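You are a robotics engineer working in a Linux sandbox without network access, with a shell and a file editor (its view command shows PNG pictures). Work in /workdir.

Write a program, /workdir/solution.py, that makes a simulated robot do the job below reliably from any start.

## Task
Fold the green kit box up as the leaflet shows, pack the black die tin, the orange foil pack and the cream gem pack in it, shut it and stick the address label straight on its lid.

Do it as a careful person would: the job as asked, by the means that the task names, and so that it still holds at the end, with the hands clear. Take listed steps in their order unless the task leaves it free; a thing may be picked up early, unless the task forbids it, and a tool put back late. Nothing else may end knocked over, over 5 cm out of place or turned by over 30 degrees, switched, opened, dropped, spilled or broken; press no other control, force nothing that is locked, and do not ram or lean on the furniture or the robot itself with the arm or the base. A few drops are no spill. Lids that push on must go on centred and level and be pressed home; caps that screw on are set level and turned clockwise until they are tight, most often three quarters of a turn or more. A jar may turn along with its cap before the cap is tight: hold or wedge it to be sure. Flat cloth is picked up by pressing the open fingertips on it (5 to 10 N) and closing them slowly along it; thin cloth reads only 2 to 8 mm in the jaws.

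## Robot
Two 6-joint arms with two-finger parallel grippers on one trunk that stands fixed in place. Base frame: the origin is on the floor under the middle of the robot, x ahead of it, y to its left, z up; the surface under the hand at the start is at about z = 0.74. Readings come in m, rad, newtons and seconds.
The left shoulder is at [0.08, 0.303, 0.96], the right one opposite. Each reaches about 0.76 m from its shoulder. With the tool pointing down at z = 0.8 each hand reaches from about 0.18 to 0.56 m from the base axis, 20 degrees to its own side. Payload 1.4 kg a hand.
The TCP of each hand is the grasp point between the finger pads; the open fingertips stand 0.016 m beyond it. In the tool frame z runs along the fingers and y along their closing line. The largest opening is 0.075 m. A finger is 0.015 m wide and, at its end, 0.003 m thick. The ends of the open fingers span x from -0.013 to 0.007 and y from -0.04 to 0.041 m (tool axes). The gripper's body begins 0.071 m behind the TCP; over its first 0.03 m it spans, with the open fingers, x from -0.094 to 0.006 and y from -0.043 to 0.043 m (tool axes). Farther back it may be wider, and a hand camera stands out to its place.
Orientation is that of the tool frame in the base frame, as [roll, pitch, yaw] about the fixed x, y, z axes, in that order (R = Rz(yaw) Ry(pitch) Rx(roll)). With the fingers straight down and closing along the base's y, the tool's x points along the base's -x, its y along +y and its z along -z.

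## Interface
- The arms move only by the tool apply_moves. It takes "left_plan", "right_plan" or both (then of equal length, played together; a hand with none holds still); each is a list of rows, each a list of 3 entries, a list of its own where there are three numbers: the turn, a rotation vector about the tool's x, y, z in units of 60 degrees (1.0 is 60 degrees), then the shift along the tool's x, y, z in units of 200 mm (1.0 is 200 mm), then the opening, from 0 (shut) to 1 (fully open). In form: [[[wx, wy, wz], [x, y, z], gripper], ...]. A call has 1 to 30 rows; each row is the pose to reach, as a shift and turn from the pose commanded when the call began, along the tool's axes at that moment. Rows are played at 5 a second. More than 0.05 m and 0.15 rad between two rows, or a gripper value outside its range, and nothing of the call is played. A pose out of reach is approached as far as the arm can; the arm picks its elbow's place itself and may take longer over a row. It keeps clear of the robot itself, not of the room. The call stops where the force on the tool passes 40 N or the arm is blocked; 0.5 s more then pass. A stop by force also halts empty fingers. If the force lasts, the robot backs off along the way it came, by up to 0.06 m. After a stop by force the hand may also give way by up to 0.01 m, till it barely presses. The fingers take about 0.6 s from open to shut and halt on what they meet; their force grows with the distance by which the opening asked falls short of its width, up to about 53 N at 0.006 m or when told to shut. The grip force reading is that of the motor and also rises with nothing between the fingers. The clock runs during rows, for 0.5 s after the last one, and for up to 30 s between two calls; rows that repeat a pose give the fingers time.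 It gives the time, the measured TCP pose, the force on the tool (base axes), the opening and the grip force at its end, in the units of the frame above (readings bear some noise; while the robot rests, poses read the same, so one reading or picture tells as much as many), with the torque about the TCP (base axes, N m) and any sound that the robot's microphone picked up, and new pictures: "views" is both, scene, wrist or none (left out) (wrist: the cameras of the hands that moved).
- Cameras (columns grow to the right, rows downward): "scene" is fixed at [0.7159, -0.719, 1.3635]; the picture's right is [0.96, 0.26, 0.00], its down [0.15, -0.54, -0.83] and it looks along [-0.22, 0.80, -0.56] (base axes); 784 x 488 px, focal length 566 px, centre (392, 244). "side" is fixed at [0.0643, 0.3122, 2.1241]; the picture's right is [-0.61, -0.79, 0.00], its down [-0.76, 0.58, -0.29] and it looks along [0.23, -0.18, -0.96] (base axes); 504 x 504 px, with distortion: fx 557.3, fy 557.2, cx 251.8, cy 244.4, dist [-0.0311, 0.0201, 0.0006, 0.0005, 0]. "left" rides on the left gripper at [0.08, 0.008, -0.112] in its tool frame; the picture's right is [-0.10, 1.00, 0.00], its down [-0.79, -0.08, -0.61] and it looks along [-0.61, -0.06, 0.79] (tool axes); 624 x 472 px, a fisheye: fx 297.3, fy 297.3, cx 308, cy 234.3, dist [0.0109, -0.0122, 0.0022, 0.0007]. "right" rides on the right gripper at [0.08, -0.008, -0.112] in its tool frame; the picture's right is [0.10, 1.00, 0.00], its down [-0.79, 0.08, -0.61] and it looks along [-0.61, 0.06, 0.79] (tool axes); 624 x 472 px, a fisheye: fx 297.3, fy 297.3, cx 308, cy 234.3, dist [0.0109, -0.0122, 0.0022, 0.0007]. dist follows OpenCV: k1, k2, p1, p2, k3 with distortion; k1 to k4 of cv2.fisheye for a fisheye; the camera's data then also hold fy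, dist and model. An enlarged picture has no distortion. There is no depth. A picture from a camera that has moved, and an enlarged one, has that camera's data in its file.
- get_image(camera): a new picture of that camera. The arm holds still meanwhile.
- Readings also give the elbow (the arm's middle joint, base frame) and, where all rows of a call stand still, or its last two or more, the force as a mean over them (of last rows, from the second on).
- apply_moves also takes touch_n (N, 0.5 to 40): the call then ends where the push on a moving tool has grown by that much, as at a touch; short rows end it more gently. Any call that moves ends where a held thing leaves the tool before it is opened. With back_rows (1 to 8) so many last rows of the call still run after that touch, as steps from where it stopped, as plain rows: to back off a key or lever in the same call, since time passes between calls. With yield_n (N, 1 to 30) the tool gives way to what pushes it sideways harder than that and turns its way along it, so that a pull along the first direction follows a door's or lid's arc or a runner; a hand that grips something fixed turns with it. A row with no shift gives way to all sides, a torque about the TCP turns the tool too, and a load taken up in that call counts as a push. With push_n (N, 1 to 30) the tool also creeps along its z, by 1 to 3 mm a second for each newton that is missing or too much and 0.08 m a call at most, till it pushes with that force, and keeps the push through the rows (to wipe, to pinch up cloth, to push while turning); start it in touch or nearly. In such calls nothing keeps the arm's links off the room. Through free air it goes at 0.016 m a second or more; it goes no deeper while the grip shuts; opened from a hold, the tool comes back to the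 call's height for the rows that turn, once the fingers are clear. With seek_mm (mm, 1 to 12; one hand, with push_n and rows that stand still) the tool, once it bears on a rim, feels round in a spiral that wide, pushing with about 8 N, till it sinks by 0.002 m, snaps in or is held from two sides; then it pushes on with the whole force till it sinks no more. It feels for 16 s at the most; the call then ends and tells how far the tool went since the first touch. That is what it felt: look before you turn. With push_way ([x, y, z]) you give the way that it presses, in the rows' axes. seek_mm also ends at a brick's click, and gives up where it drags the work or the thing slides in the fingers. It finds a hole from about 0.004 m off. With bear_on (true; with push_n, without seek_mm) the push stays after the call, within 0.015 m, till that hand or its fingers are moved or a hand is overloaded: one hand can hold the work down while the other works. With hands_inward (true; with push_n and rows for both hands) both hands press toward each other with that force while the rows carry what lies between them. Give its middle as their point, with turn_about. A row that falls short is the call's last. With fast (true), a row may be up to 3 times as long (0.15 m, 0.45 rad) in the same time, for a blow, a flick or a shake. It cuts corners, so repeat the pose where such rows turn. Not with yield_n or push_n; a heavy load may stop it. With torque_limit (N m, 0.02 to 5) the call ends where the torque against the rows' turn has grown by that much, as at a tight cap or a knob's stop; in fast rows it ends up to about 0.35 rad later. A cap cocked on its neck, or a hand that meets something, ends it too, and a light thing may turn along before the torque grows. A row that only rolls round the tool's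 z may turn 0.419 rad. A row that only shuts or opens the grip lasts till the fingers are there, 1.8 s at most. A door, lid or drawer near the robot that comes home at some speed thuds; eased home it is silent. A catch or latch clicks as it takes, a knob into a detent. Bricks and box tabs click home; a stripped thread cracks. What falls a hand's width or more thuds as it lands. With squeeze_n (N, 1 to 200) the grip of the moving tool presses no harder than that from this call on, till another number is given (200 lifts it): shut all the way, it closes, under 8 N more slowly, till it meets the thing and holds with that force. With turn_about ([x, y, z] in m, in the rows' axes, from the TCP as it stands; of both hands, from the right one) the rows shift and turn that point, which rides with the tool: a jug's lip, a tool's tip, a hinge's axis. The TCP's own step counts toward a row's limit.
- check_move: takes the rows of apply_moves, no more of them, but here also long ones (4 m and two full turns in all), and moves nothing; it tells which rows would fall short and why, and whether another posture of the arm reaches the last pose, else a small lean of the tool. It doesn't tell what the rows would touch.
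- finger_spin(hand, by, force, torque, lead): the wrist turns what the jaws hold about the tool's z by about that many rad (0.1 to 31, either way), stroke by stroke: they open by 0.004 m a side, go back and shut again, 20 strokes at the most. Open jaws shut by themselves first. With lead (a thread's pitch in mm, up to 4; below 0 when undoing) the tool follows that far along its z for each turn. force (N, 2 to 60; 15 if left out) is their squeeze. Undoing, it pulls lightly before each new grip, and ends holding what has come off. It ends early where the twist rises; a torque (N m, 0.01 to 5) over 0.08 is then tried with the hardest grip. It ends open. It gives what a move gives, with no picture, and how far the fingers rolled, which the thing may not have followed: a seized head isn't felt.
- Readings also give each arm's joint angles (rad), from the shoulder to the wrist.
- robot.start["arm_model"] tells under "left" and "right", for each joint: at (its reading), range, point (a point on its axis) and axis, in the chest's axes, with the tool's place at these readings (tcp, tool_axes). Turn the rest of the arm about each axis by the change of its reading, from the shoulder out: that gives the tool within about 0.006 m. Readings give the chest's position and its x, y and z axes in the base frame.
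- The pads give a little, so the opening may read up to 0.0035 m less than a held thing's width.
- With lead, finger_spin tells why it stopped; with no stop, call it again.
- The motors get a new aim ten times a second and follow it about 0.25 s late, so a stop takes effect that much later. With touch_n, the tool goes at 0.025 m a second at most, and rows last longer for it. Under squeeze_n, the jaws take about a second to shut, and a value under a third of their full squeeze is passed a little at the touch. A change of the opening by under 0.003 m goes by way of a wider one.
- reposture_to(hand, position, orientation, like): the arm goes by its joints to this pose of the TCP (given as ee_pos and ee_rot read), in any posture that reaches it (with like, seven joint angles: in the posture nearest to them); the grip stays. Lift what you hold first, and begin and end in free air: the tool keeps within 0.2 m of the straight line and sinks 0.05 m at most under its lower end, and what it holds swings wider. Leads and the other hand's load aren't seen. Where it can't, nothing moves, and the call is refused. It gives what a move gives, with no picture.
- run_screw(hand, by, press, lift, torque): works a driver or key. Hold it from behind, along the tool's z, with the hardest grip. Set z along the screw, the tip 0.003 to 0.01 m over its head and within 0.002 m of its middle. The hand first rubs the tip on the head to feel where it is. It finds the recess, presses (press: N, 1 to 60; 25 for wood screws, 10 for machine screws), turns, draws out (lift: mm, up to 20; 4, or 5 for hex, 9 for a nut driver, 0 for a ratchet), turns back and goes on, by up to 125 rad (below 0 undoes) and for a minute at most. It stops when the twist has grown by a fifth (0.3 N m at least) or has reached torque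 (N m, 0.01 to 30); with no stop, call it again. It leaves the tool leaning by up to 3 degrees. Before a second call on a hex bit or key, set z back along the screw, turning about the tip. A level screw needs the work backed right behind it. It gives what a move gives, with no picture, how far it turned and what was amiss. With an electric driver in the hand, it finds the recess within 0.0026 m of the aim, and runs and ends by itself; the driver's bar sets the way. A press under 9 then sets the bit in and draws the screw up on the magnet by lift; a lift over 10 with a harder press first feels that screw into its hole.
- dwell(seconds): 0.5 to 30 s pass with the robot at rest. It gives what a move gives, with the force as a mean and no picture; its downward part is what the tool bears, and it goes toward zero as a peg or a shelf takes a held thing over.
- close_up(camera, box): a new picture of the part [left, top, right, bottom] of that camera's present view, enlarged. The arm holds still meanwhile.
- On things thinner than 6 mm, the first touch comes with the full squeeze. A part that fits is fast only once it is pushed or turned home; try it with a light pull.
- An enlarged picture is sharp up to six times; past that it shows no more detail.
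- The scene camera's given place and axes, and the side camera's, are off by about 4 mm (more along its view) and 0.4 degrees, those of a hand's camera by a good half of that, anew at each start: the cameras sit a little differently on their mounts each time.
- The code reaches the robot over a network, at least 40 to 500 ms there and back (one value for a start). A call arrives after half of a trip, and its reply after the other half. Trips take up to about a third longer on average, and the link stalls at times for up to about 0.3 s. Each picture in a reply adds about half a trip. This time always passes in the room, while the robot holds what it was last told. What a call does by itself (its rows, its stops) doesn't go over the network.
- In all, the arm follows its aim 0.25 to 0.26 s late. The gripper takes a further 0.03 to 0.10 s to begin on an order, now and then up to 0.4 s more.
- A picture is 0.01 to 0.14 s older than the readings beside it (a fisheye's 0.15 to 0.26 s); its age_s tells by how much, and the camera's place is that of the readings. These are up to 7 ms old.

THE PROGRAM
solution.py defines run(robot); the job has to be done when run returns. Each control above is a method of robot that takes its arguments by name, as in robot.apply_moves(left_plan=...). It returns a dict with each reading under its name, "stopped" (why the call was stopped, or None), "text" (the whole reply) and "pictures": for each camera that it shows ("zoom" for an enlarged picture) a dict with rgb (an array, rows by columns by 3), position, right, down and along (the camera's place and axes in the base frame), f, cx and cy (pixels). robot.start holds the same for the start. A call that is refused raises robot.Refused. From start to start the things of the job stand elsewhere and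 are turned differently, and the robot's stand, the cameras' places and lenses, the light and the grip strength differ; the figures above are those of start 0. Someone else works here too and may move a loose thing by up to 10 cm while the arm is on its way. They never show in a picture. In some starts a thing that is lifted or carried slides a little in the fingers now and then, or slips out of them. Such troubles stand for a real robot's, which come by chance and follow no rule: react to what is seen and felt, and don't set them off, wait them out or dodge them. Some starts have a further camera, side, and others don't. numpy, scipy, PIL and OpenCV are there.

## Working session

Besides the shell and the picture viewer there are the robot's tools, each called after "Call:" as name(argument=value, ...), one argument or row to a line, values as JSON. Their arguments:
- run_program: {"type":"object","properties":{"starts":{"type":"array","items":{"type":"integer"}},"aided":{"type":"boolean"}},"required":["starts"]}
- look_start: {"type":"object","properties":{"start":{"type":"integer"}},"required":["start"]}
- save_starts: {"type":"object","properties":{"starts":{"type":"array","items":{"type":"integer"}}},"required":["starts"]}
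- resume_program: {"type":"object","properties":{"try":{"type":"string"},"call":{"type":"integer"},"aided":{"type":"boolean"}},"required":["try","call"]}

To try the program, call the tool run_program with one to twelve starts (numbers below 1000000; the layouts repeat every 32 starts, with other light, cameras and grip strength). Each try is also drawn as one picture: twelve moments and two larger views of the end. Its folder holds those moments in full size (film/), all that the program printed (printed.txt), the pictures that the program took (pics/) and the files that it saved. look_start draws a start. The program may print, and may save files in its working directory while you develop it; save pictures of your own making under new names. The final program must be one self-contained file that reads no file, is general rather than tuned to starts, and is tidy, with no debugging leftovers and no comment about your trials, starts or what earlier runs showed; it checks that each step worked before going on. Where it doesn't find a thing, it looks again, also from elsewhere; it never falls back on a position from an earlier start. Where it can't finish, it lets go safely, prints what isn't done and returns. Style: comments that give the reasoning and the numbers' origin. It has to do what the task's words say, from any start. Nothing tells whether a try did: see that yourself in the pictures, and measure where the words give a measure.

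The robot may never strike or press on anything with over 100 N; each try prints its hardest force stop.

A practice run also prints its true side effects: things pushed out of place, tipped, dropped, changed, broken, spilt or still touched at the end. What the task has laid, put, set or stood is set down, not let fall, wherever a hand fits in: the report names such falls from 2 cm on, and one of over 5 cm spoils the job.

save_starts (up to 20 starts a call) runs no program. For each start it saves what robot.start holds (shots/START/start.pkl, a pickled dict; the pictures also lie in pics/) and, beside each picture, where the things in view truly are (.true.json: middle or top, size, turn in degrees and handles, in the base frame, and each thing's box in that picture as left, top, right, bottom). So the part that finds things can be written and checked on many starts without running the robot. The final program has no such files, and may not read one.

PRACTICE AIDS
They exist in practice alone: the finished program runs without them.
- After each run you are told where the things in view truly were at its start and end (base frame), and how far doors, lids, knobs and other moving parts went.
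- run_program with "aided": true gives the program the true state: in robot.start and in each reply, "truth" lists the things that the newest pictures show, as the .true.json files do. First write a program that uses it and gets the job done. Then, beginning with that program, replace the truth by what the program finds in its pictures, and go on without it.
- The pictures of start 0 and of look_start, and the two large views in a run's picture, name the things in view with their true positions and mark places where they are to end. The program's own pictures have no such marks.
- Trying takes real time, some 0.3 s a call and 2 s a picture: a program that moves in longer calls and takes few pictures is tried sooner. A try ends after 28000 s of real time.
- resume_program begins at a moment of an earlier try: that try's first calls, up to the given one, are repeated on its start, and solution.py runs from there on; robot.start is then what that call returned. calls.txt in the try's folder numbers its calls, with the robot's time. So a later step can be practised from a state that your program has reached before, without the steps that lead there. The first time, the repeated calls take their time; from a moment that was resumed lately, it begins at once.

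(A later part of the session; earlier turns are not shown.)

```bash
cd /workdir; cat src/5_fold.py
```

```text
GRIP_Y = {1: -12, -1: -16}  # where each side wall is taken, clear of the other hand and the lid


class Folding(Survey):
    """From the flat blank to an open tray with both side walls locked."""

    def prise(self, arm, hinge, out, length, camera, to, pitch=0, squeeze=12, down=24):
        """Lift a flat panel's edge off the table, where no fingertip gets under it.

        One fingertip stands on the crease, the other grips the free edge, and the hand rolls.
        """
        def at(roll, gap, width, z=0, force=0, shift=0):
            lean = out * (np.degrees(3 / gap) - roll) + camera * pitch
            return self.at(hinge + out * (length - gap + shift) + Z * (3 + z), lean[:2], camera, width,
                           fingertip(camera, -out, gap, min(pitch, 6)), -Z * force)

        def pressing(width, force):  # both fingertips share the force
            goal = at(0, gap, width, 0, force, 3)
            return goal.but(point=goal.point * (1, 0, 1))

        gap = min(JAWS, length + 7)
        self.go({arm: self.travel(arm, at(0, gap, gap, 14, shift=3))})
        self.go({arm: [at(0, gap, gap, shift=3), pressing(gap, down / 2), pressing(gap, down)]}, step=7)
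        self.go({arm: [pressing(length - 8, down)]}, squeeze_n=squeeze)
        gap = arm.width
        self.go({arm: [at(roll, gap, length - 8, 0, down) for roll in np.linspace(0, to, int(to / 6) + 2)]})
        self.go({arm: [at(to, gap, JAWS, 0, 5), at(to, gap, JAWS, 10), at(to / 2, gap, JAWS, 70)]},
                squeeze_n=200)

    def hold_down(self, arm, x, y):
        """Press on the floor, whose friction on the table then keeps the blank in place."""
        def at(z, force=0):
            return self.at((x, y, z), (arm.side * 21, 0), force=-Z * force)

        self.go({arm: self.travel(arm, at(16))})
        self.go({arm: [at(4), at(3, 12), at(2, 25)]}, step=6)

    def fold_over(self, arm, hinge, out, length, span, camera, start, to, leans, wedge=0, firm=0, dwell=0):
        """Get a fingertip under a prised panel and push it along its arc, far past upright.

        Leans gives the hand's lean at 0, 60 and 120 degrees.
        """
        reach = length - 15

        def at(angle, radius, z=0, extra=0, inward=0, push=1):
            along, ahead = out * cos(angle) + Z * sin(angle), Z * cos(angle) - out * sin(angle)
            behind = np.interp(angle, (0, 40, 90), (0, 4, 8))  # where the finger's side bears
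            lean = [np.interp(angle, (0, 60, 120), part) for part in zip(*leans)]
            force = ahead * (push * resistance(angle - start * (start > 50), span, radius) + extra)
            return self.at(hinge + along * radius - ahead * behind + Z * (1.5 + z), lean, camera,
                           force=force - along * inward)

        if start > 50:  # it already stands
            first = start - 20
            self.go({arm: self.travel(arm, at(first, reach))})
        else:
            first, z = 0, 2 if wedge else 1
            self.go({arm: self.travel(arm, at(0, length + 8, 15))})
            self.go({arm: [at(0, length + 6, z), at(0, length - 8, z, inward=wedge)]}, step=6)
        self.go({arm: [at(angle, np.interp(angle, (10, 55), (length - 9, reach)),
                          inward=np.interp(angle, (25, 50), (wedge, 0)))
                       for angle in np.linspace(first, to - firm, 12)[1:]]})
        if firm:
            self.go({arm: [at(to, reach, extra=firm)]}, step=4)
        self.rig.wait(dwell)  # a crease that is held bent for some seconds keeps more
        self.go({arm: [at(angle, reach, push=0) for angle in np.linspace(to - 15, 65, 4)]
                 + [at(65, reach, 55, push=0)]})

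    def fold_till(self, name, least, fold, to):
        """Fold a panel over again and again, further each time, till it rests at that angle."""
        def step():
            nonlocal to
            fold(to)
            if self.angles[name] > least - 20:
                to += np.clip(least - self.angles[name], 0, 10)

        self.until(lambda: self.angles[name] > least, step, f'the {name} does not stand', 5)

    def prise_sides(self):
        """While all else is flat and out of the way, lift the edges that are needed later."""
        for side in (1, -1):
            arm, out = self.arm(side), side * X
            wall, ear = sided(side, 'inner wall'), sided(side, 'back ear')

            def lift_wall():
                self.prise(arm, out * 174.1, out, 67.1, NEAR, 42)
                self.rest({wall: 14})

            def lift_ear():
                self.prise(arm, out * 95 + Y * 90, out, 57.4, NEAR, 36, pitch=25)
                self.rest({ear: 12})

            self.until(lambda: self.angles[wall] > 11, lift_wall, f'the {wall} is not lifted')
            self.until(lambda: self.angles[ear] > 8, lift_ear, f'the {ear} is not lifted')

    def raise_front_wall(self):
        arm, hinge = self.left, np.array([-40, -61.5, 0])

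        def lift():
            self.prise(arm, hinge, NEAR, 69.4, -X, 36 if self.angles['front wall'] > 3 else 24, 10, 14, 21)
            self.rest({'front wall': 8})

        def fold(to):
            self.until(lambda: self.angles['front wall'] > 7, lift, 'the front wall is not lifted', 5)
            self.hold_down(self.right, 55, 30)
            # From 134 degrees on its ears meet the table and bend back, which takes 10 N more.
            self.fold_over(arm, hinge, NEAR, 69.4, 190, -X, self.angles['front wall'], to,
                           ((-15, -5), (-20, -15), (-25, -15)), wedge=4, firm=10, dwell=6)
            self.park(self.right)
            self.park(self.left, y=55)  # from its usual place a hand sees this wall edge-on
            self.look({'front wall': 87, 'left front ear': -20, 'right front ear': -20})

        # If it leaned out further, its ears would stand too high for the side walls to roll over.
        self.fold_till('front wall', 84, fold, 159)

    def turn_in_ears(self):
        """An ear under 84 degrees hangs over its side wall and keeps that from coming up."""
        for turn_in, name, sides, to in ((self.turn_front_ear, 'front ear', (-1, 1), 156),
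                                         (self.turn_back_ear, 'back ear', (1, -1), 162)):
            for side in sides:
                self.fold_till(sided(side, name), 84, lambda angle: turn_in(side, angle), to)

    def turn_front_ear(self, side, to):
        """The wall is soft from its folding, so the other hand holds it upright."""
        arm, holder = self.arm(side), self.arm(-side)
        upright = min(self.angles['front wall'], 89)
        slope, wall = upright - 90, self.panel('front wall', {'front wall': upright})
        start = self.angles[sided(side, 'front ear')]

        def at(angle, push=1, clear=0):
            along, ahead = side * X * cos(angle) + Z * sin(angle), Z * cos(angle) - side * X * sin(angle)
            behind = clear + np.interp(angle, (0, 60, 90, 160), (20, 14, 5, 8))
            return self.at(carry(wall, (side * 95, -103.5, 1.5) + along * 43 - ahead * behind),
                           (side * np.interp(angle, (0, 90), (10, 22)), slope),
                           force=wall[:3, :3] @ ahead * push * resistance(angle - start, 63, 43))

        self.pinch(holder, self.at(carry(wall, (-side * 62, -103.5, 1.5)), (-side * 30, slope), -side * X))
        self.go({arm: self.travel(arm, at(start, 0, 8))})
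        self.go({arm: [at(angle) for angle in np.linspace(start, to, 14)]})
        self.go({arm: [at(angle, 0) for angle in np.linspace(to - 15, 70, 4)] + [at(70, 0, 110)]})
        self.release(holder)
        self.rest({sided(side, 'front ear'): 87})

    def turn_back_ear(self, side, to):
        """Done before the back wall goes up: the standing ears are then its handles."""
        ear = sided(side, 'back ear')
        self.hold_down(self.arm(-side), -side * 42, 28)
        self.fold_over(self.arm(side), side * X * 95 + Y * 90, side * X, 57.4, 63, NEAR, self.angles[ear], to,
                       [(side * lean, 0) for lean in (42, 35, 25)], dwell=3)
        self.rest({ear: 87})

    def raise_back_wall(self):
        """Turn the wall by its ears, with the hand turning as the wall does.

        Past 45 degrees of lean a hand's camera meets the front wall, so the hands take turns.
        The left one keeps its hold, since this crease cannot be folded over.
        """
        def at(arm, angle, lag, ear=90, ahead=0, down=0):
            wall, up = self.panel('back wall', {'back wall': angle}), 28 if arm is self.right else 32
            spot = carry(wall, (arm.side * (95 + up * cos(ear)), 94, 1.5 + up * sin(ear)))
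            return self.at(spot, (0, max(-45, lag - angle)),
                           force=unit(np.cross(X, spot - Y * 61.5)) * ahead - Z * down)

        def take(arm, most, height):
            angle, ear = self.angles['back wall'], self.angles[sided(arm.side, 'back ear')]
            lag = next((lag for lag in np.arange(most, most - 24, -2)
                        if arm.reaches(at(arm, angle, lag), at(arm, angle, lag).backed(35))), most - 24)
            self.pinch(arm, at(arm, angle, lag, (ear + 90) / 2), 38, height)
            return lag

        def turn(arm, lag, start, to):
            # The pads alone would slip round, so a push along the arc does part of the turning.
            self.go({arm: [at(arm, angle, lag, 90, 2, np.interp(angle, (50, 85), (1, 7)))
                           for angle in np.linspace(start, to, 8)]})

        if self.angles['back wall'] < 30:
            self.hold_down(self.left, -30, -20)
            turn(self.right, take(self.right, self.angles['back wall'] + 6, 110), self.angles['back wall'], 45)
            self.park(self.left)
            self.look({'back wall': 42, 'left back ear': 80})
        for _ in range(4):
            lag = take(self.left, 43, 140)
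            if self.right.goal.force.any():
                self.release(self.right, back=60)
                self.go({self.right: [self.at((140, -10, 120), (10, -35)), self.at((220, -30, 110), (10, -20))]})
            start, to = self.angles['back wall'], 88
            for _ in range(3):
                turn(self.left, lag, start, to)
                self.angles['left back ear'] = 90
                self.look({'back wall': 88})
                if 85.5 < self.angles['back wall'] < 90.5:
                    return
                start, to = to, to + 88 - self.angles['back wall']
                if abs(to - 88) > 10:
                    break
            # Let go, the wall keeps about half of its angle, and a new hold turns it further.
            self.release(self.left, back=60)
            self.rest({'back wall': 0.55 * self.angles['back wall']})
        raise Unfinished('the back wall does not come upright')

    def hold_front(self, arm, down=10, x=45, up=46, lean=44):
        """Pinch the front wall, set it upright and press the box on the table."""
        def at(angle, force=0):
            spot = carry(self.panel('front wall', {'front wall': angle}), (arm.side * x, -61.5 - up, 1.5))
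            return self.at(spot, (arm.side * lean, angle - 90), arm.side * X, force=-Z * force)

        self.pinch(arm, at(self.angles['front wall']))
        self.go({arm: [at(90, down / 2), at(90, down)]})
        self.look({'front wall': 90})

    def on_inner_wall(self, side, angles, far, lean, force, outside=None, pitch=24, y=None):
        """The inner fingertip pushes the inner wall; the outer one, if at all, stands at that x."""
        wall = self.panel(sided(side, 'inner wall'), side_wall(side, *angles))
        spot = carry(wall, (side * (174.1 + far), GRIP_Y[side] if y is None else y, -1.2))
        width = min(JAWS, (outside - side * spot[0]) / cos(lean)) if outside else 0
        return self.at(spot, (side * lean, -pitch), NEAR, width, fingertip(NEAR, -side * X, width, 6), wall[:3, 2] * force)

    def lift_wall(self, side, lean=32):
        """Stand a side wall up: the shut fingers' back carries its prised edge, then goes behind it."""
        arm, bent = self.arm(side), self.angles[sided(side, 'inner wall')]

        def edge(angles, depth, lean, inward=0, force=0, shift=0, pitch=10):
            wall = self.panel(sided(side, 'inner wall'), side_wall(side, *angles))
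            spot = carry(wall, (side * 241.2, GRIP_Y[side], 0)) + shift
            contact = (0, fingertip(NEAR, -side * X, 0)[1] * (2.5 + depth / 7), TIP[2] - depth)
            return self.at(spot, (side * lean, -pitch), NEAR, 0, contact, wall[:3, 2] * force - side * X * inward)

        outer, top = (self.angles[sided(side, name)] for name in ('outer wall', 'wall top'))
        start, press = (outer, top, bent), np.interp(lean, (12, 32), (4.5, 3))
        depth = min(20, (67 * sin(outer + top + bent) + 76 * sin(outer) - 3) / cos(lean))
        self.go({arm: self.travel(arm, edge(start, depth, lean, shift=side * X * 9 + Z * 8))})
        self.go({arm: [edge(start, depth, lean, shift=side * X * 7), edge(start, depth, lean, press)]}, step=6)
        self.go({arm: [edge((max(outer, a), 3, bent + more), max(depth, deep), lean + (32 - lean) * part, press * hard, 1.5,
                            pitch=10 + 8 * part)
                       for a, more, deep, part, hard in ((5, 3, 0, 0, 1), (13, 5, 15, 0.2, 0.9),
                                                         (24, 5, 20, 0.6, 0.6), (36, 5, 24, 1, 0.3))]
                 + [self.on_inner_wall(side, (a, 3, bent + 5), far, lean, 2)
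                    for a, far, lean in ((52, 46, 32), (65, 42, 32), (78, 42, 30), (90, 42, 30))]})
        self.look(side_wall(side, 88, 4, bent + 4))

    def roll_wall(self, side):
        """Roll the inner wall over the ears, till the double wall lies between the open jaws."""
        self.go({self.arm(side): [
            self.on_inner_wall(side, (90, top, inner), far, lean, force, outside, pitch, y)
            for top, inner, far, lean, force, outside, pitch, y in (
                (8, 32, 43, 30, 2, 108, 27, -8), (10, 50, 44, 30, 3.5, 108, 30, -2),
                (12, 63, 45, 30, 3.5, 107, 33, 4), (14, 76, 48, 25, 3.5, 103, 36, 10),
                (14, 91, 50, 18, 3.5, 101, 36, 12), (14, 106, 52, 10, 3.5, 100.5, 36, 12),
                (14, 121, 54, 3, 3.5, 100.5, 36, 12), (14, 136, 54, 0, 3.5, 100.5, 36, 12))]}, step=10)

    def squeeze_wall(self, side):
        """Shut the jaws low on the double wall and press its tabs home; tells if they clicked.

        Pitched by 36 degrees, the hand bears on the wall's top with its palm. With the jaws over
        10.7 mm apart the tabs stand beside their slots; under 9.4 mm the pads' friction holds all.
        """
        def at(z, width):
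            return self.at((side * (99.5 - max(width, 10) / 2), -36, 72 + z), (0, -36), NEAR, width, PALM)

        arm, clicks = self.arm(side), self.rig.clicks
        self.go({arm: [at(11, 26), at(9, 16), at(9, 8), at(9, 8), at(9, 8)]}, squeeze_n=200)
        for width in (10, 9.5, 10.4, 9, 10):
            self.go({arm: [at(7, 16)]}, rest=1)
            self.go({arm: [at(7, width)]}, rest=2)
            self.press(arm, at(1, width), 27, 1)
            self.go({arm: [arm.goal.but(width=15)]}, rest=2)
            if self.rig.clicks >= clicks + 2:
                self.press(arm, at(0, 15), 27, 1)  # the tabs click a mm or two before they are home
                break
        self.release(arm, 26, 100)
        return self.rig.clicks > clicks

    def lock_wall(self, side, lean=32):
        arm, outer = self.arm(side), sided(side, 'outer wall')
        for _ in range(3):
            self.lift_wall(side, lean)
            if self.angles[outer] > 70:
                break
            self.park(arm)
            self.look(side_wall(side, 5, 0, 15))
        else:
            raise Unfinished(f'the {outer} does not come up')
        self.roll_wall(side)
        if not self.squeeze_wall(side):
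            raise Unfinished(f'the tabs of the {outer} do not click home')
        self.park(arm)
        self.angles.update({sided(side, name): 90 for name in ('front ear', 'back ear')},
                           **side_wall(side, 90, 85, 95))

    def lock_right(self):
        self.raise_back_wall()
        # Leaning by 32 degrees the hand needs 100 mm beside the blank, by 12 degrees half that.
        gap = self.feeder_gap(carry(self.box.place, [(245, y, 0) for y in (-20, 20, 60)])).min()
        self.lock_wall(1, np.interp(gap, (50, 75, 100), (12, 20, 32)))
        self.release(self.left, back=60)
        self.rest({'front wall': 88, 'back wall': 85})

    def lock_left(self):
        self.hold_front(self.right)
        self.lock_wall(-1)
        self.slide_box()

    def slide_box(self):
        """The tray needs less room than the blank: draw it to the middle, by its held front wall."""
        self.look()
        here = self.box.place
        there = flat_pose(self.target[0], np.clip(self.target[1], -30, 15), -90)
        hold = self.right.goal.but(tool=self.right.tool, force=(0, 0, 0))
        self.go({self.right: [hold, hold.but(tool=there @ inverse(here) @ hold.tool)]}, step=15)
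        self.box.place = self.right.tool @ inverse(hold.tool) @ here
        self.box.place = flat_pose(*self.box.place[:2, 3], yaw_of(self.box.place))
        self.release(self.right)
        self.rest()
```

```bash
cd /workdir; cat src/3_see.py
```

```text
# ---------------------------------------------------------------------------- seeing

WOOD = np.array([200, 170, 130])  # all pictures are balanced so that the table has this colour


def tints(colours):
    """Green over red and green over blue, as logarithms: light and shade cancel in them."""
    red, green, blue = np.moveaxis(np.log(colours + 6), -1, 0)
    return green - red, green - blue


def is_card(colours):
    # The card has both tints over 0.3, the teal board under 0.15, the table one below 0.
    return np.minimum(*tints(colours)) > 0.18


def is_wood(colours):
    over_red, over_blue = tints(colours)
    return (over_red > -0.3) & (over_red < -0.05) & (over_blue > 0.16) & (over_blue < 0.45)


def is_label(colours):
    over_red, over_blue = tints(colours)
    return (abs(over_red) < 0.13) & (abs(over_blue) < 0.14) & (colours[..., 2] > 110)


def is_ground(colours):
    """What the goods may lie on: card, the table or the teal board, which is no redder than green."""
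    return is_card(colours) | (colours[..., 1] > 65) & (is_wood(colours) | (tints(colours)[0] > -0.03))


def is_dull(colours):
    """Card, board and deep shade: all but the table, whose tint a pack's shaded side may have."""
    return (tints(colours)[0] > -0.03) | (colours[..., 0] < 45)


def is_tin(colours):
    # Its black may glare as bright as the table, so it is told mostly by its size.
    return ~is_ground(colours) & ((tints(colours)[0] > -0.35) | (colours[..., 0] < 90))


def is_foil(colours):
    return (tints(colours)[0] < -0.12) & (colours[..., 0] > 45) & ~is_wood(colours)


def is_gem(colours):
    return (tints(colours)[0] > -0.3) & (colours[..., 1] > 70) & ~is_ground(colours)


class View:
    """A picture, with its camera's true pose as far as that is known."""

    def __init__(self, picture, rig, arm, gains):
        self.lens, self.arm, self.gains = picture, arm, gains
        self.prepare()
        self.given = camera_pose(picture)
        if arm:
            self.posture = arm.posture(arm.reading)
            self.camera = self.placed(arm.errors)
        else:
            self.camera = self.given @ rig.scene_error
        self.doubt = np.repeat([0.15, 0.7], 3)  # what is left after the arms are measured
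        self.balls = [np.concatenate(part) for part in zip(*(a.balls() for a in rig.arms))]

    def prepare(self):
        """Balance the colours on the table's wood, which fills much of any picture."""
        image = np.ascontiguousarray(self.lens['rgb'] * self.gains, np.float32)
        sample = image[::4, ::4].reshape(-1, 3)
        wood = sample[is_wood(sample) & (sample[:, 1] > 50)]
        if len(wood) > len(sample) / 20:
            image = image * np.float32(WOOD / np.median(wood, 0))
        # Opening wipes out the thin bright lines of print and cut edges and leaves steps alone.
        self.image = cv2.morphologyEx(image, cv2.MORPH_OPEN, np.ones((3, 3), np.uint8))

    def cast(self):
        """The gains that undo the camera's colour cast: on the table, the reddest third is bare wood."""
        ground = grid(np.arange(340, 640, 6), np.arange(-560, 560, 6))
        column, row = self.pixels(ground[self.sees(ground)])
        colours = self.lens['rgb'][row.astype(int), column.astype(int)]
        gains = WOOD / np.median(colours[colours[:, 0] >= np.percentile(colours[:, 0], 67)], 0)
        return gains / gains[1]

    def placed(self, errors):
        return self.arm.bent(self.posture, errors) @ self.arm.mount @ twist(errors[MOUNT])

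    @property
    def eye(self):
        return self.camera[:3, 3]

    def pixels(self, points):
        x, y, z = np.moveaxis(carry(inverse(self.camera), points), -1, 0)
        if self.lens.get('model') == 'fisheye':
            radius = np.maximum(np.hypot(x, y), 1e-6)
            angle = np.arctan2(radius, z)
            scale = angle * np.polyval(np.r_[self.lens['dist'][::-1], 1], angle ** 2) / radius
        else:
            scale = 1 / np.maximum(z, 1e-3)
            if self.lens.get('dist') is not None:
                k1, k2, _, _, k3 = self.lens['dist']  # the skew terms come to under a pixel
                scale = scale * np.polyval([k3, k2, k1, 1], np.minimum((x * x + y * y) * scale ** 2, 2))
        return (x * scale * self.lens['f'] + self.lens['cx'],
                y * scale * self.lens.get('fy', self.lens['f']) + self.lens['cy'])

    def colours(self, points):
        """The colours at a two-dimensional array of points."""
        column, row = (part.astype(np.float32) for part in self.pixels(points))
        return cv2.remap(self.image, column, row, cv2.INTER_LINEAR, borderMode=cv2.BORDER_REPLICATE)

    def sees(self, points):
        """Which points lie in the picture with no part of the robot before them."""
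        column, row = self.pixels(points)
        height, width = self.lens['rgb'].shape[:2]
        rays, distance = unit(points - self.eye), norm(points - self.eye)
        # A fisheye's corners are black from 62 degrees off its axis.
        free = ((column > 3) & (column < width - 4) & (row > 3) & (row < height - 4)
                & (rays @ self.camera[:3, 2] > cos(60)))
        for centre, radius in zip(self.balls[0] - self.eye, self.balls[1]):
            if norm(centre) > radius + 25:  # leaves out the camera's own housing
                along = np.clip(rays @ centre, 0, distance)
                free &= centre @ centre - along * (2 * (rays @ centre) - along) > radius ** 2
        return free


class Sheet:
    """A thing made of flat panels joined by creases, where it stands and how it is folded.

    Each panel is given as its parent, a point on its crease, the way from the crease out
    over the panel, and its outline, all as they lie when the sheet is flat. A pack is a sheet
    of one thick panel. Around it lies any colour but its own, unless around tells which.
    """

    def __init__(self, panels, thickness, has_colour, around=None):
        self.panels, self.thickness = panels, thickness
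        self.has_colour, self.around = has_colour, around
        self.names = list(panels)
        self.place, self.angles = np.eye(4), dict.fromkeys(self.names[1:], 0.)
        self.outlines = [np.array(panel[3], float) for panel in panels.values()]
        self.corner = np.vstack(self.outlines).min(0) - 3
        size = (np.vstack(self.outlines).max(0) + 5 - self.corner).astype(int)
        self.owner = np.full(size[::-1], -1, np.int32)  # the panel at each mm of the flat sheet
        self.moves = np.eye(len(panels), dtype=bool)  # which panels ride on which crease
        rim = []
        for i, (outline, (parent, *_)) in enumerate(zip(self.outlines, panels.values())):
            cv2.fillPoly(self.owner, [np.round(outline - self.corner).astype(np.int32)], i)
            if parent:
                self.moves[:, i] |= self.moves[:, self.names.index(parent)]
            way = np.sign(cv2.contourArea(outline.astype(np.float32), True))
            for a, b in zip(outline, np.roll(outline, -1, 0)):
                along, count = unit(b - a), int(norm(b - a) / 5)
                rim += [(i, *(a + (b - a) * (k + 0.5) / count), way * along[1], -way * along[0])
                        for k in range(count)]
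        self.rim = np.array(rim)  # a point every 5 mm: its panel, its place and its way outward
        cells = np.round(self.rim[:, 1:3] + 1.9 * self.rim[:, 3:] - self.corner).astype(int)
        own, beside = self.rim[:, 0].astype(int), self.owner[cells[:, 1], cells[:, 0]]
        self.is_cut = (beside < 0) | ~(self.moves | self.moves.T)[own, beside]  # or else a crease

    def is_outside(self, colours):
        return self.around(colours) if self.around else ~self.has_colour(colours)

    def folded(self, angles):
        """For each panel, the pose that takes its flat points to where these angles put them."""
        frames = {}
        for name, (parent, crease, out, _) in self.panels.items():
            turn = np.array([out[1], -out[0], 0, 0, 0, 0.]) * angles.get(name, 0)
            hinge = np.r_[crease, self.thickness / 2]
            frames[name] = frames.get(parent, np.eye(4)) @ twist(turn, hinge)
        return frames

    def frames(self):
        return self.place @ np.array(list(self.folded(self.angles).values()))

    def overlap(self, centres, radii):
        """How deep any of these balls reaches over the rim of any panel."""
        frames = self.frames()[self.rim[:, 0].astype(int), :3]
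        points = np.einsum('nij,nj->ni', frames[:, :, :2], self.rim[:, 1:3]) + frames[:, :, 3]
        return (radii - norm(points[:, None] - centres)).max()

    def cast(self, frames, eye, points):
        """For the ray through each point: the first panel met, or -1, and how far off that is."""
        rays = unit(points - eye)
        first, nearest = np.full(len(rays), -1), np.full(len(rays), 1e6)
        for i, frame in enumerate(frames):
            start, ways = carry(inverse(frame), eye), rays @ frame[:3, :3]
            far = (self.thickness / 2 - start[2]) / np.where(abs(ways[:, 2]) > 1e-6, ways[:, 2], 1e-6)
            cells = np.clip(start[:2] + ways[:, :2] * far[:, None] - self.corner + 0.5,
                            0, np.array(self.owner.shape[::-1]) - 1).astype(int)
            met = (self.owner[cells[:, 1], cells[:, 0]] == i) & (far > 0) & (far < nearest)
            first[met], nearest[met] = i, far[met]
        return first, nearest

    def edges(self, view, cover=None, only=None):
        """The points of the panels' rims that should show as edges in a view.

        Gives each one's panel, its place, the way across it as the camera sees it, the size
        of a pixel there, whether more of the sheet lies beyond it, and whether the cut lies before it.
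        """
        frames = self.frames()
        chosen = slice(None) if only is None else only[self.rim[:, 0].astype(int)]
        rim = self.rim[chosen]
        panel = rim[:, 0].astype(int)
        axes = frames[panel, :3]
        flat = np.c_[rim[:, 1:3], np.full(len(panel), self.thickness / 2), np.ones(len(panel))]
        middle = np.einsum('nij,nj->ni', axes, flat)
        out, up = np.einsum('nij,nj->ni', axes[:, :, :2], rim[:, 3:]), axes[:, :, 2]
        distance = norm(middle - view.eye)
        across = unit(np.cross(np.cross(up, out), middle - view.eye))
        across *= np.sign((across * out).sum(1))[:, None]
        # Of a thick rim's two edges the outer one bounds what is seen.
        points = middle + up * (np.sign((across * up).sum(1)) * self.thickness / 2)[:, None]
        pixel = distance / view.lens['f']
        aside = across * 3 * pixel[:, None]
        met, far = self.cast(frames, view.eye, np.vstack([middle - out, middle - aside, points + aside]))
        (_, inside, outside), (before, _, beyond) = met.reshape(3, -1), far.reshape(3, -1)
        # Between two panels an edge shows only if they face different ways or stand apart.
        normals = frames[:, :3, 2]
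        behind = view.eye + unit(points + aside - view.eye) * beyond[:, None] - middle
        shows = ((outside < 0) | ((normals[inside] * normals[outside]).sum(1) < cos(35))
                 | (abs((behind * up).sum(1)) > 8))
        # From 2 pixels on, the cut of the card shows as a brown band. Before more card its outer
        # side is the clear one, before the table its inner side.
        banded = (self.is_cut[chosen] & (self.has_colour is is_card) & (((view.eye - middle) * out).sum(1) > 0)
                  & (self.thickness * abs((across * up).sum(1)) > 2.2 * pixel))
        points = np.where((banded & (outside < 0))[:, None], 2 * middle - points, points)
        banded &= outside >= 0
        shows = (shows & (inside >= 0) | banded) & (before > distance - 6) & view.sees(points)
        if cover:
            shows &= cover.cast(cover.frames(), view.eye, points)[1] > distance - 6
        return [part[shows] for part in (panel, points, across, pixel, outside >= 0, banded)]

    def match(self, view, reach, cover=None, only=None):
        """Search up to reach pixels across each edge; give the edges with how far off each is."""
        panel, points, across, pixel, inner, banded = self.edges(view, cover, only)
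        if not len(panel):
            return panel, points, across, pixel, np.zeros(0)
        offsets = np.arange(-reach - 3, reach + 4)
        colours = view.colours(points[:, None] + (across * pixel[:, None])[:, None] * offsets[:, None])
        own = ~self.is_outside(colours)
        slope = norm(colours[:, 2:] - colours[:, :-2])
        before, peak, after = slope[:, 1:-3], slope[:, 2:-2], slope[:, 3:-1]
        contrast = peak / (norm(colours[:, 3:-3]) + 20)
        fits = (np.where(banded[:, None], ~own[:, 1:-5], own[:, :-6]) & (own[:, 6:] == inner[:, None])
                & (peak >= before) & (peak > after) & (contrast > 0.07))
        worth = fits * np.minimum(contrast, 0.5) * np.exp(-(offsets[3:-3] / reach) ** 2)
        best = (np.arange(len(panel)), worth.argmax(1))
        fraction = (before - after)[best] / np.minimum(2 * (before - 2 * peak + after)[best], -1e-6)
        return panel, points, across, pixel, np.where(fits[best], best[1] - reach + fraction, np.nan)

    def fit(self, views, place_doubt, angle_doubts=None, reaches=(12, 8, 5, 3, 2), cover=None, only=None):
        """Move the sheet, its creases and the cameras till its edges lie on the pictures' edges.

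        Each may go about as far as its doubt, the sheet's being turns and shifts in its own axes.
        Gives the share of the edges that were found, their number, and the covariance left.
        """
        creases = list(angle_doubts or {})
        doubts = np.r_[place_doubt, [angle_doubts[c] for c in creases], *(v.doubt for v in views)]
        prior, moved = np.diag(1 / np.maximum(doubts, 1e-3) ** 2), np.zeros(len(doubts))
        for reach in reaches:
            frames, slopes, misses, expected = self.frames(), [], [], 0
            for k, view in enumerate(views):
                found = self.match(view, reach, cover, only)
                expected += len(found[0])
                panel, points, across, pixel, miss = (part[np.isfinite(found[4])] for part in found)

                def effect(centre):
                    turn = np.radians(np.cross(points - centre, across))
                    return np.c_[turn, across] / pixel[:, None]

                slope = np.zeros((len(miss), len(doubts)))
                slope[:, :6] = effect(self.place[:3, 3]) @ np.kron(np.eye(2), self.place[:3, :3])
                for j, name in enumerate(creases):
                    i, (_, crease, out, _) = self.names.index(name), self.panels[name]
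                    turn = effect(carry(frames[i], np.r_[crease, self.thickness / 2]))[:, :3]
                    slope[:, 6 + j] = self.moves[i, panel] * (turn @ frames[i, :3, :2] @ (out[1], -out[0]))
                first = 6 + len(creases) + 6 * k
                slope[:, first:first + 6] = -effect(view.eye)
                slopes.append(slope)
                misses.append(miss)
            slope, miss, step = np.vstack(slopes), np.concatenate(misses), np.zeros(len(doubts))
            for scale in (1, 0.5, 0.3, 0.3):
                # Far-off matches count less and less. A point counts as good to 1.5 pixels,
                # since neighbours err together.
                weight = 1 / (1 + ((miss - slope @ step) / (scale * reach)) ** 2) ** 2 / 1.5 ** 2
                covariance = np.linalg.inv(slope.T * weight @ slope + prior)
                step = covariance @ (slope.T * weight @ miss - prior @ moved)
            moved += step
            self.place = self.place @ twist(step[:6])
            for name, change in zip(creases, step[6:]):
                self.angles[name] += change
            for view, change in zip(views, step[6 + len(creases):].reshape(-1, 6)):
                view.camera = twist(change, view.eye) @ view.camera
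        count = int((abs(miss - slope @ step) < 1.5).sum())
        return count / max(expected, 1), count, covariance

    def scan(self, views, choices, only):
        """Take that choice of crease angles at which most edges of the given panels are found.

        The first choice is the expected one, and each 7 degrees from it cost one point of an edge.
        """
        scores = []
        for choice in choices:
            self.angles.update(choice)
            misses = np.concatenate([self.match(view, 7, only=only)[4] for view in views])
            surprise = sum(abs(choice[name] - choices[0][name]) for name in choice) / 7
            scores.append(np.nan_to_num(0.7 - abs(misses) / 10, nan=-0.5).sum() - surprise)
        self.angles.update(choices[int(np.argmax(scores))])

    def riding(self, creases):
        """Which panels move with any of these creases."""
        return self.moves[[self.names.index(name) for name in creases]].any(0)

    def search(self, views, radius, turns, cell):
        """Put the sheet where its silhouette best covers its colour, within a radius and turns.

        The pictures are laid on the plane that the sheet stands on, where a shift of the sheet
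        is nearly a shift of its silhouette. Gives the match, 1 for a perfect one.
        """
        centre, start = self.place[:3, 3].copy(), self.place
        half = int(norm(np.vstack(self.outlines)).max() / cell) + 8
        steps = np.arange(-half - radius // cell, half + radius // cell + 1) * cell
        ground = grid(centre[0] + steps, centre[1] + steps, centre[2])
        maps = [[view.sees(ground) * (test(view.colours(ground)) - np.float32(0.5))
                 for test in (self.has_colour, self.is_outside)] for view in views]
        best = (-np.inf, start)
        for turn in turns:
            self.place, score = twist(np.r_[Z * turn, 0, 0, 0], centre) @ start, 0
            for view, evidence in zip(views, maps):
                shape = np.zeros((2 * half + 1,) * 2, np.uint8)
                for frame, outline in zip(self.frames(), self.outlines):
                    corners = carry(frame, [(*p, z) for p in outline for z in (0, self.thickness)])
                    height = view.eye[2] - centre[2]
                    stretch = height / np.maximum(view.eye[2] - corners[:, 2:], height / 3)
                    cells = ((view.eye + (corners - view.eye) * stretch - centre) / cell + half)[:, 1::-1]
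                    cv2.fillConvexPoly(shape, cv2.convexHull(np.round(cells).astype(np.int32)), 1)
                ring = cv2.dilate(shape, np.ones((9, 9), np.uint8)) - shape
                for part, test in zip((shape, ring), evidence):
                    score = score + cv2.matchTemplate(test, part.astype(np.float32), cv2.TM_CCORR) / part.sum()
            _, top, _, (column, row) = cv2.minMaxLoc(score)
            if top > best[0]:
                best = (top, pose(place=(steps[row + half], steps[column + half], 0)) @ self.place)
        self.place = best[1]
        return best[0] / len(views)


def mirrored(half):
    return half + [(-x, y) for x, y in half[::-1]]


def slab(length, width, thickness, *colours):
    outline = mirrored([(length / 2, -width / 2), (length / 2, width / 2)])
    return Sheet({'slab': (None, (0, 0), Y, outline)}, thickness, *colours)


def address_label():
    """90 by 60 mm, with y toward the end that is peeled last. It bends in thirds."""
    return Sheet({name: (parent, (0, y), Y, mirrored([(30, y), (30, y + 30)])) for name, parent, y in (
        ('held', None, -45), ('middle', 'held', -15), ('free', 'middle', 15))}, 0.2, is_label)


def sided(side, name):
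    return ('right ' if side > 0 else 'left ') + name


def side_wall(side, *angles):
    return dict(zip((sided(side, name) for name in ('outer wall', 'wall top', 'inner wall')), angles))


def kit_box():
    """The blank, measured from enlarged pictures of it. Its card is 3 mm thick."""
    panels = {
        'floor': (None, (0, 0), Y, mirrored([(98.4, -61.5), (98.4, 61.5)])),
        'front wall': ('floor', (0, -61.5), -Y, mirrored(
            [(0.1, -120.4), (7.4, -123.5), (10.5, -130.9), (95, -130.9), (95, -61.5)])),
        'back wall': ('floor', (0, 61.5), Y, mirrored([(95, 61.5), (95, 128.5), (88, 130.5)])),
        'lid': ('back wall', (0, 130.5), Y, mirrored([(86.8, 130.5), (86.8, 250.2)])),
        'flap': ('lid', (0, 250.2), Y, mirrored(
            [(82.1, 250.2), (82.2, 292.1), (78.6, 302.5), (71.4, 308.8), (62.7, 312)]))}
    right = {
        'front ear': ('front wall', 95, [(95, -128.9), (127.9, -126.6), (152.6, -112.9),
                                         (152.5, -69), (149, -65), (95, -65)]),
        'back ear': ('back wall', 95, [(95, 65), (149, 65), (152.4, 69), (152.3, 112.1),
                                       (127.3, 125.7), (95, 128.5)]),
        'outer wall': ('floor', 98.4, [(98.4, -61.5), (105, -63.2), (167.4, -62.8),
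                                       (167.4, 62.6), (105, 62.8), (98.4, 61.5)]),
        'wall top': ('outer wall', 167.4, [(167.4, -59), (174.1, -58.6), (174.1, 58.4), (167.4, 58.8)]),
        'inner wall': ('wall top', 174.1, [
            (174.1, -58.6), (241.2, -55.7), (241.2, -42), (245, -41), (245, -23), (241.2, -22),
            (241.2, 22), (245, 23), (245, 41), (241.2, 42), (241.2, 55.7), (174.1, 58.4)]),
        'wing': ('lid', 86.8, [(86.8, 130.5), (99.7, 135.8), (110.9, 141.4), (123.5, 152),
                               (135.9, 167), (146.8, 183.7), (146.8, 221.8), (86.8, 243)])}
    for side in (1, -1):
        for name, (parent, crease, outline) in right.items():
            panels[sided(side, name)] = (parent if parent in panels else sided(side, parent),
                                         (side * crease, 0), side * X, [(side * x, y) for x, y in outline])
    return Sheet(panels, 3, is_card)
```

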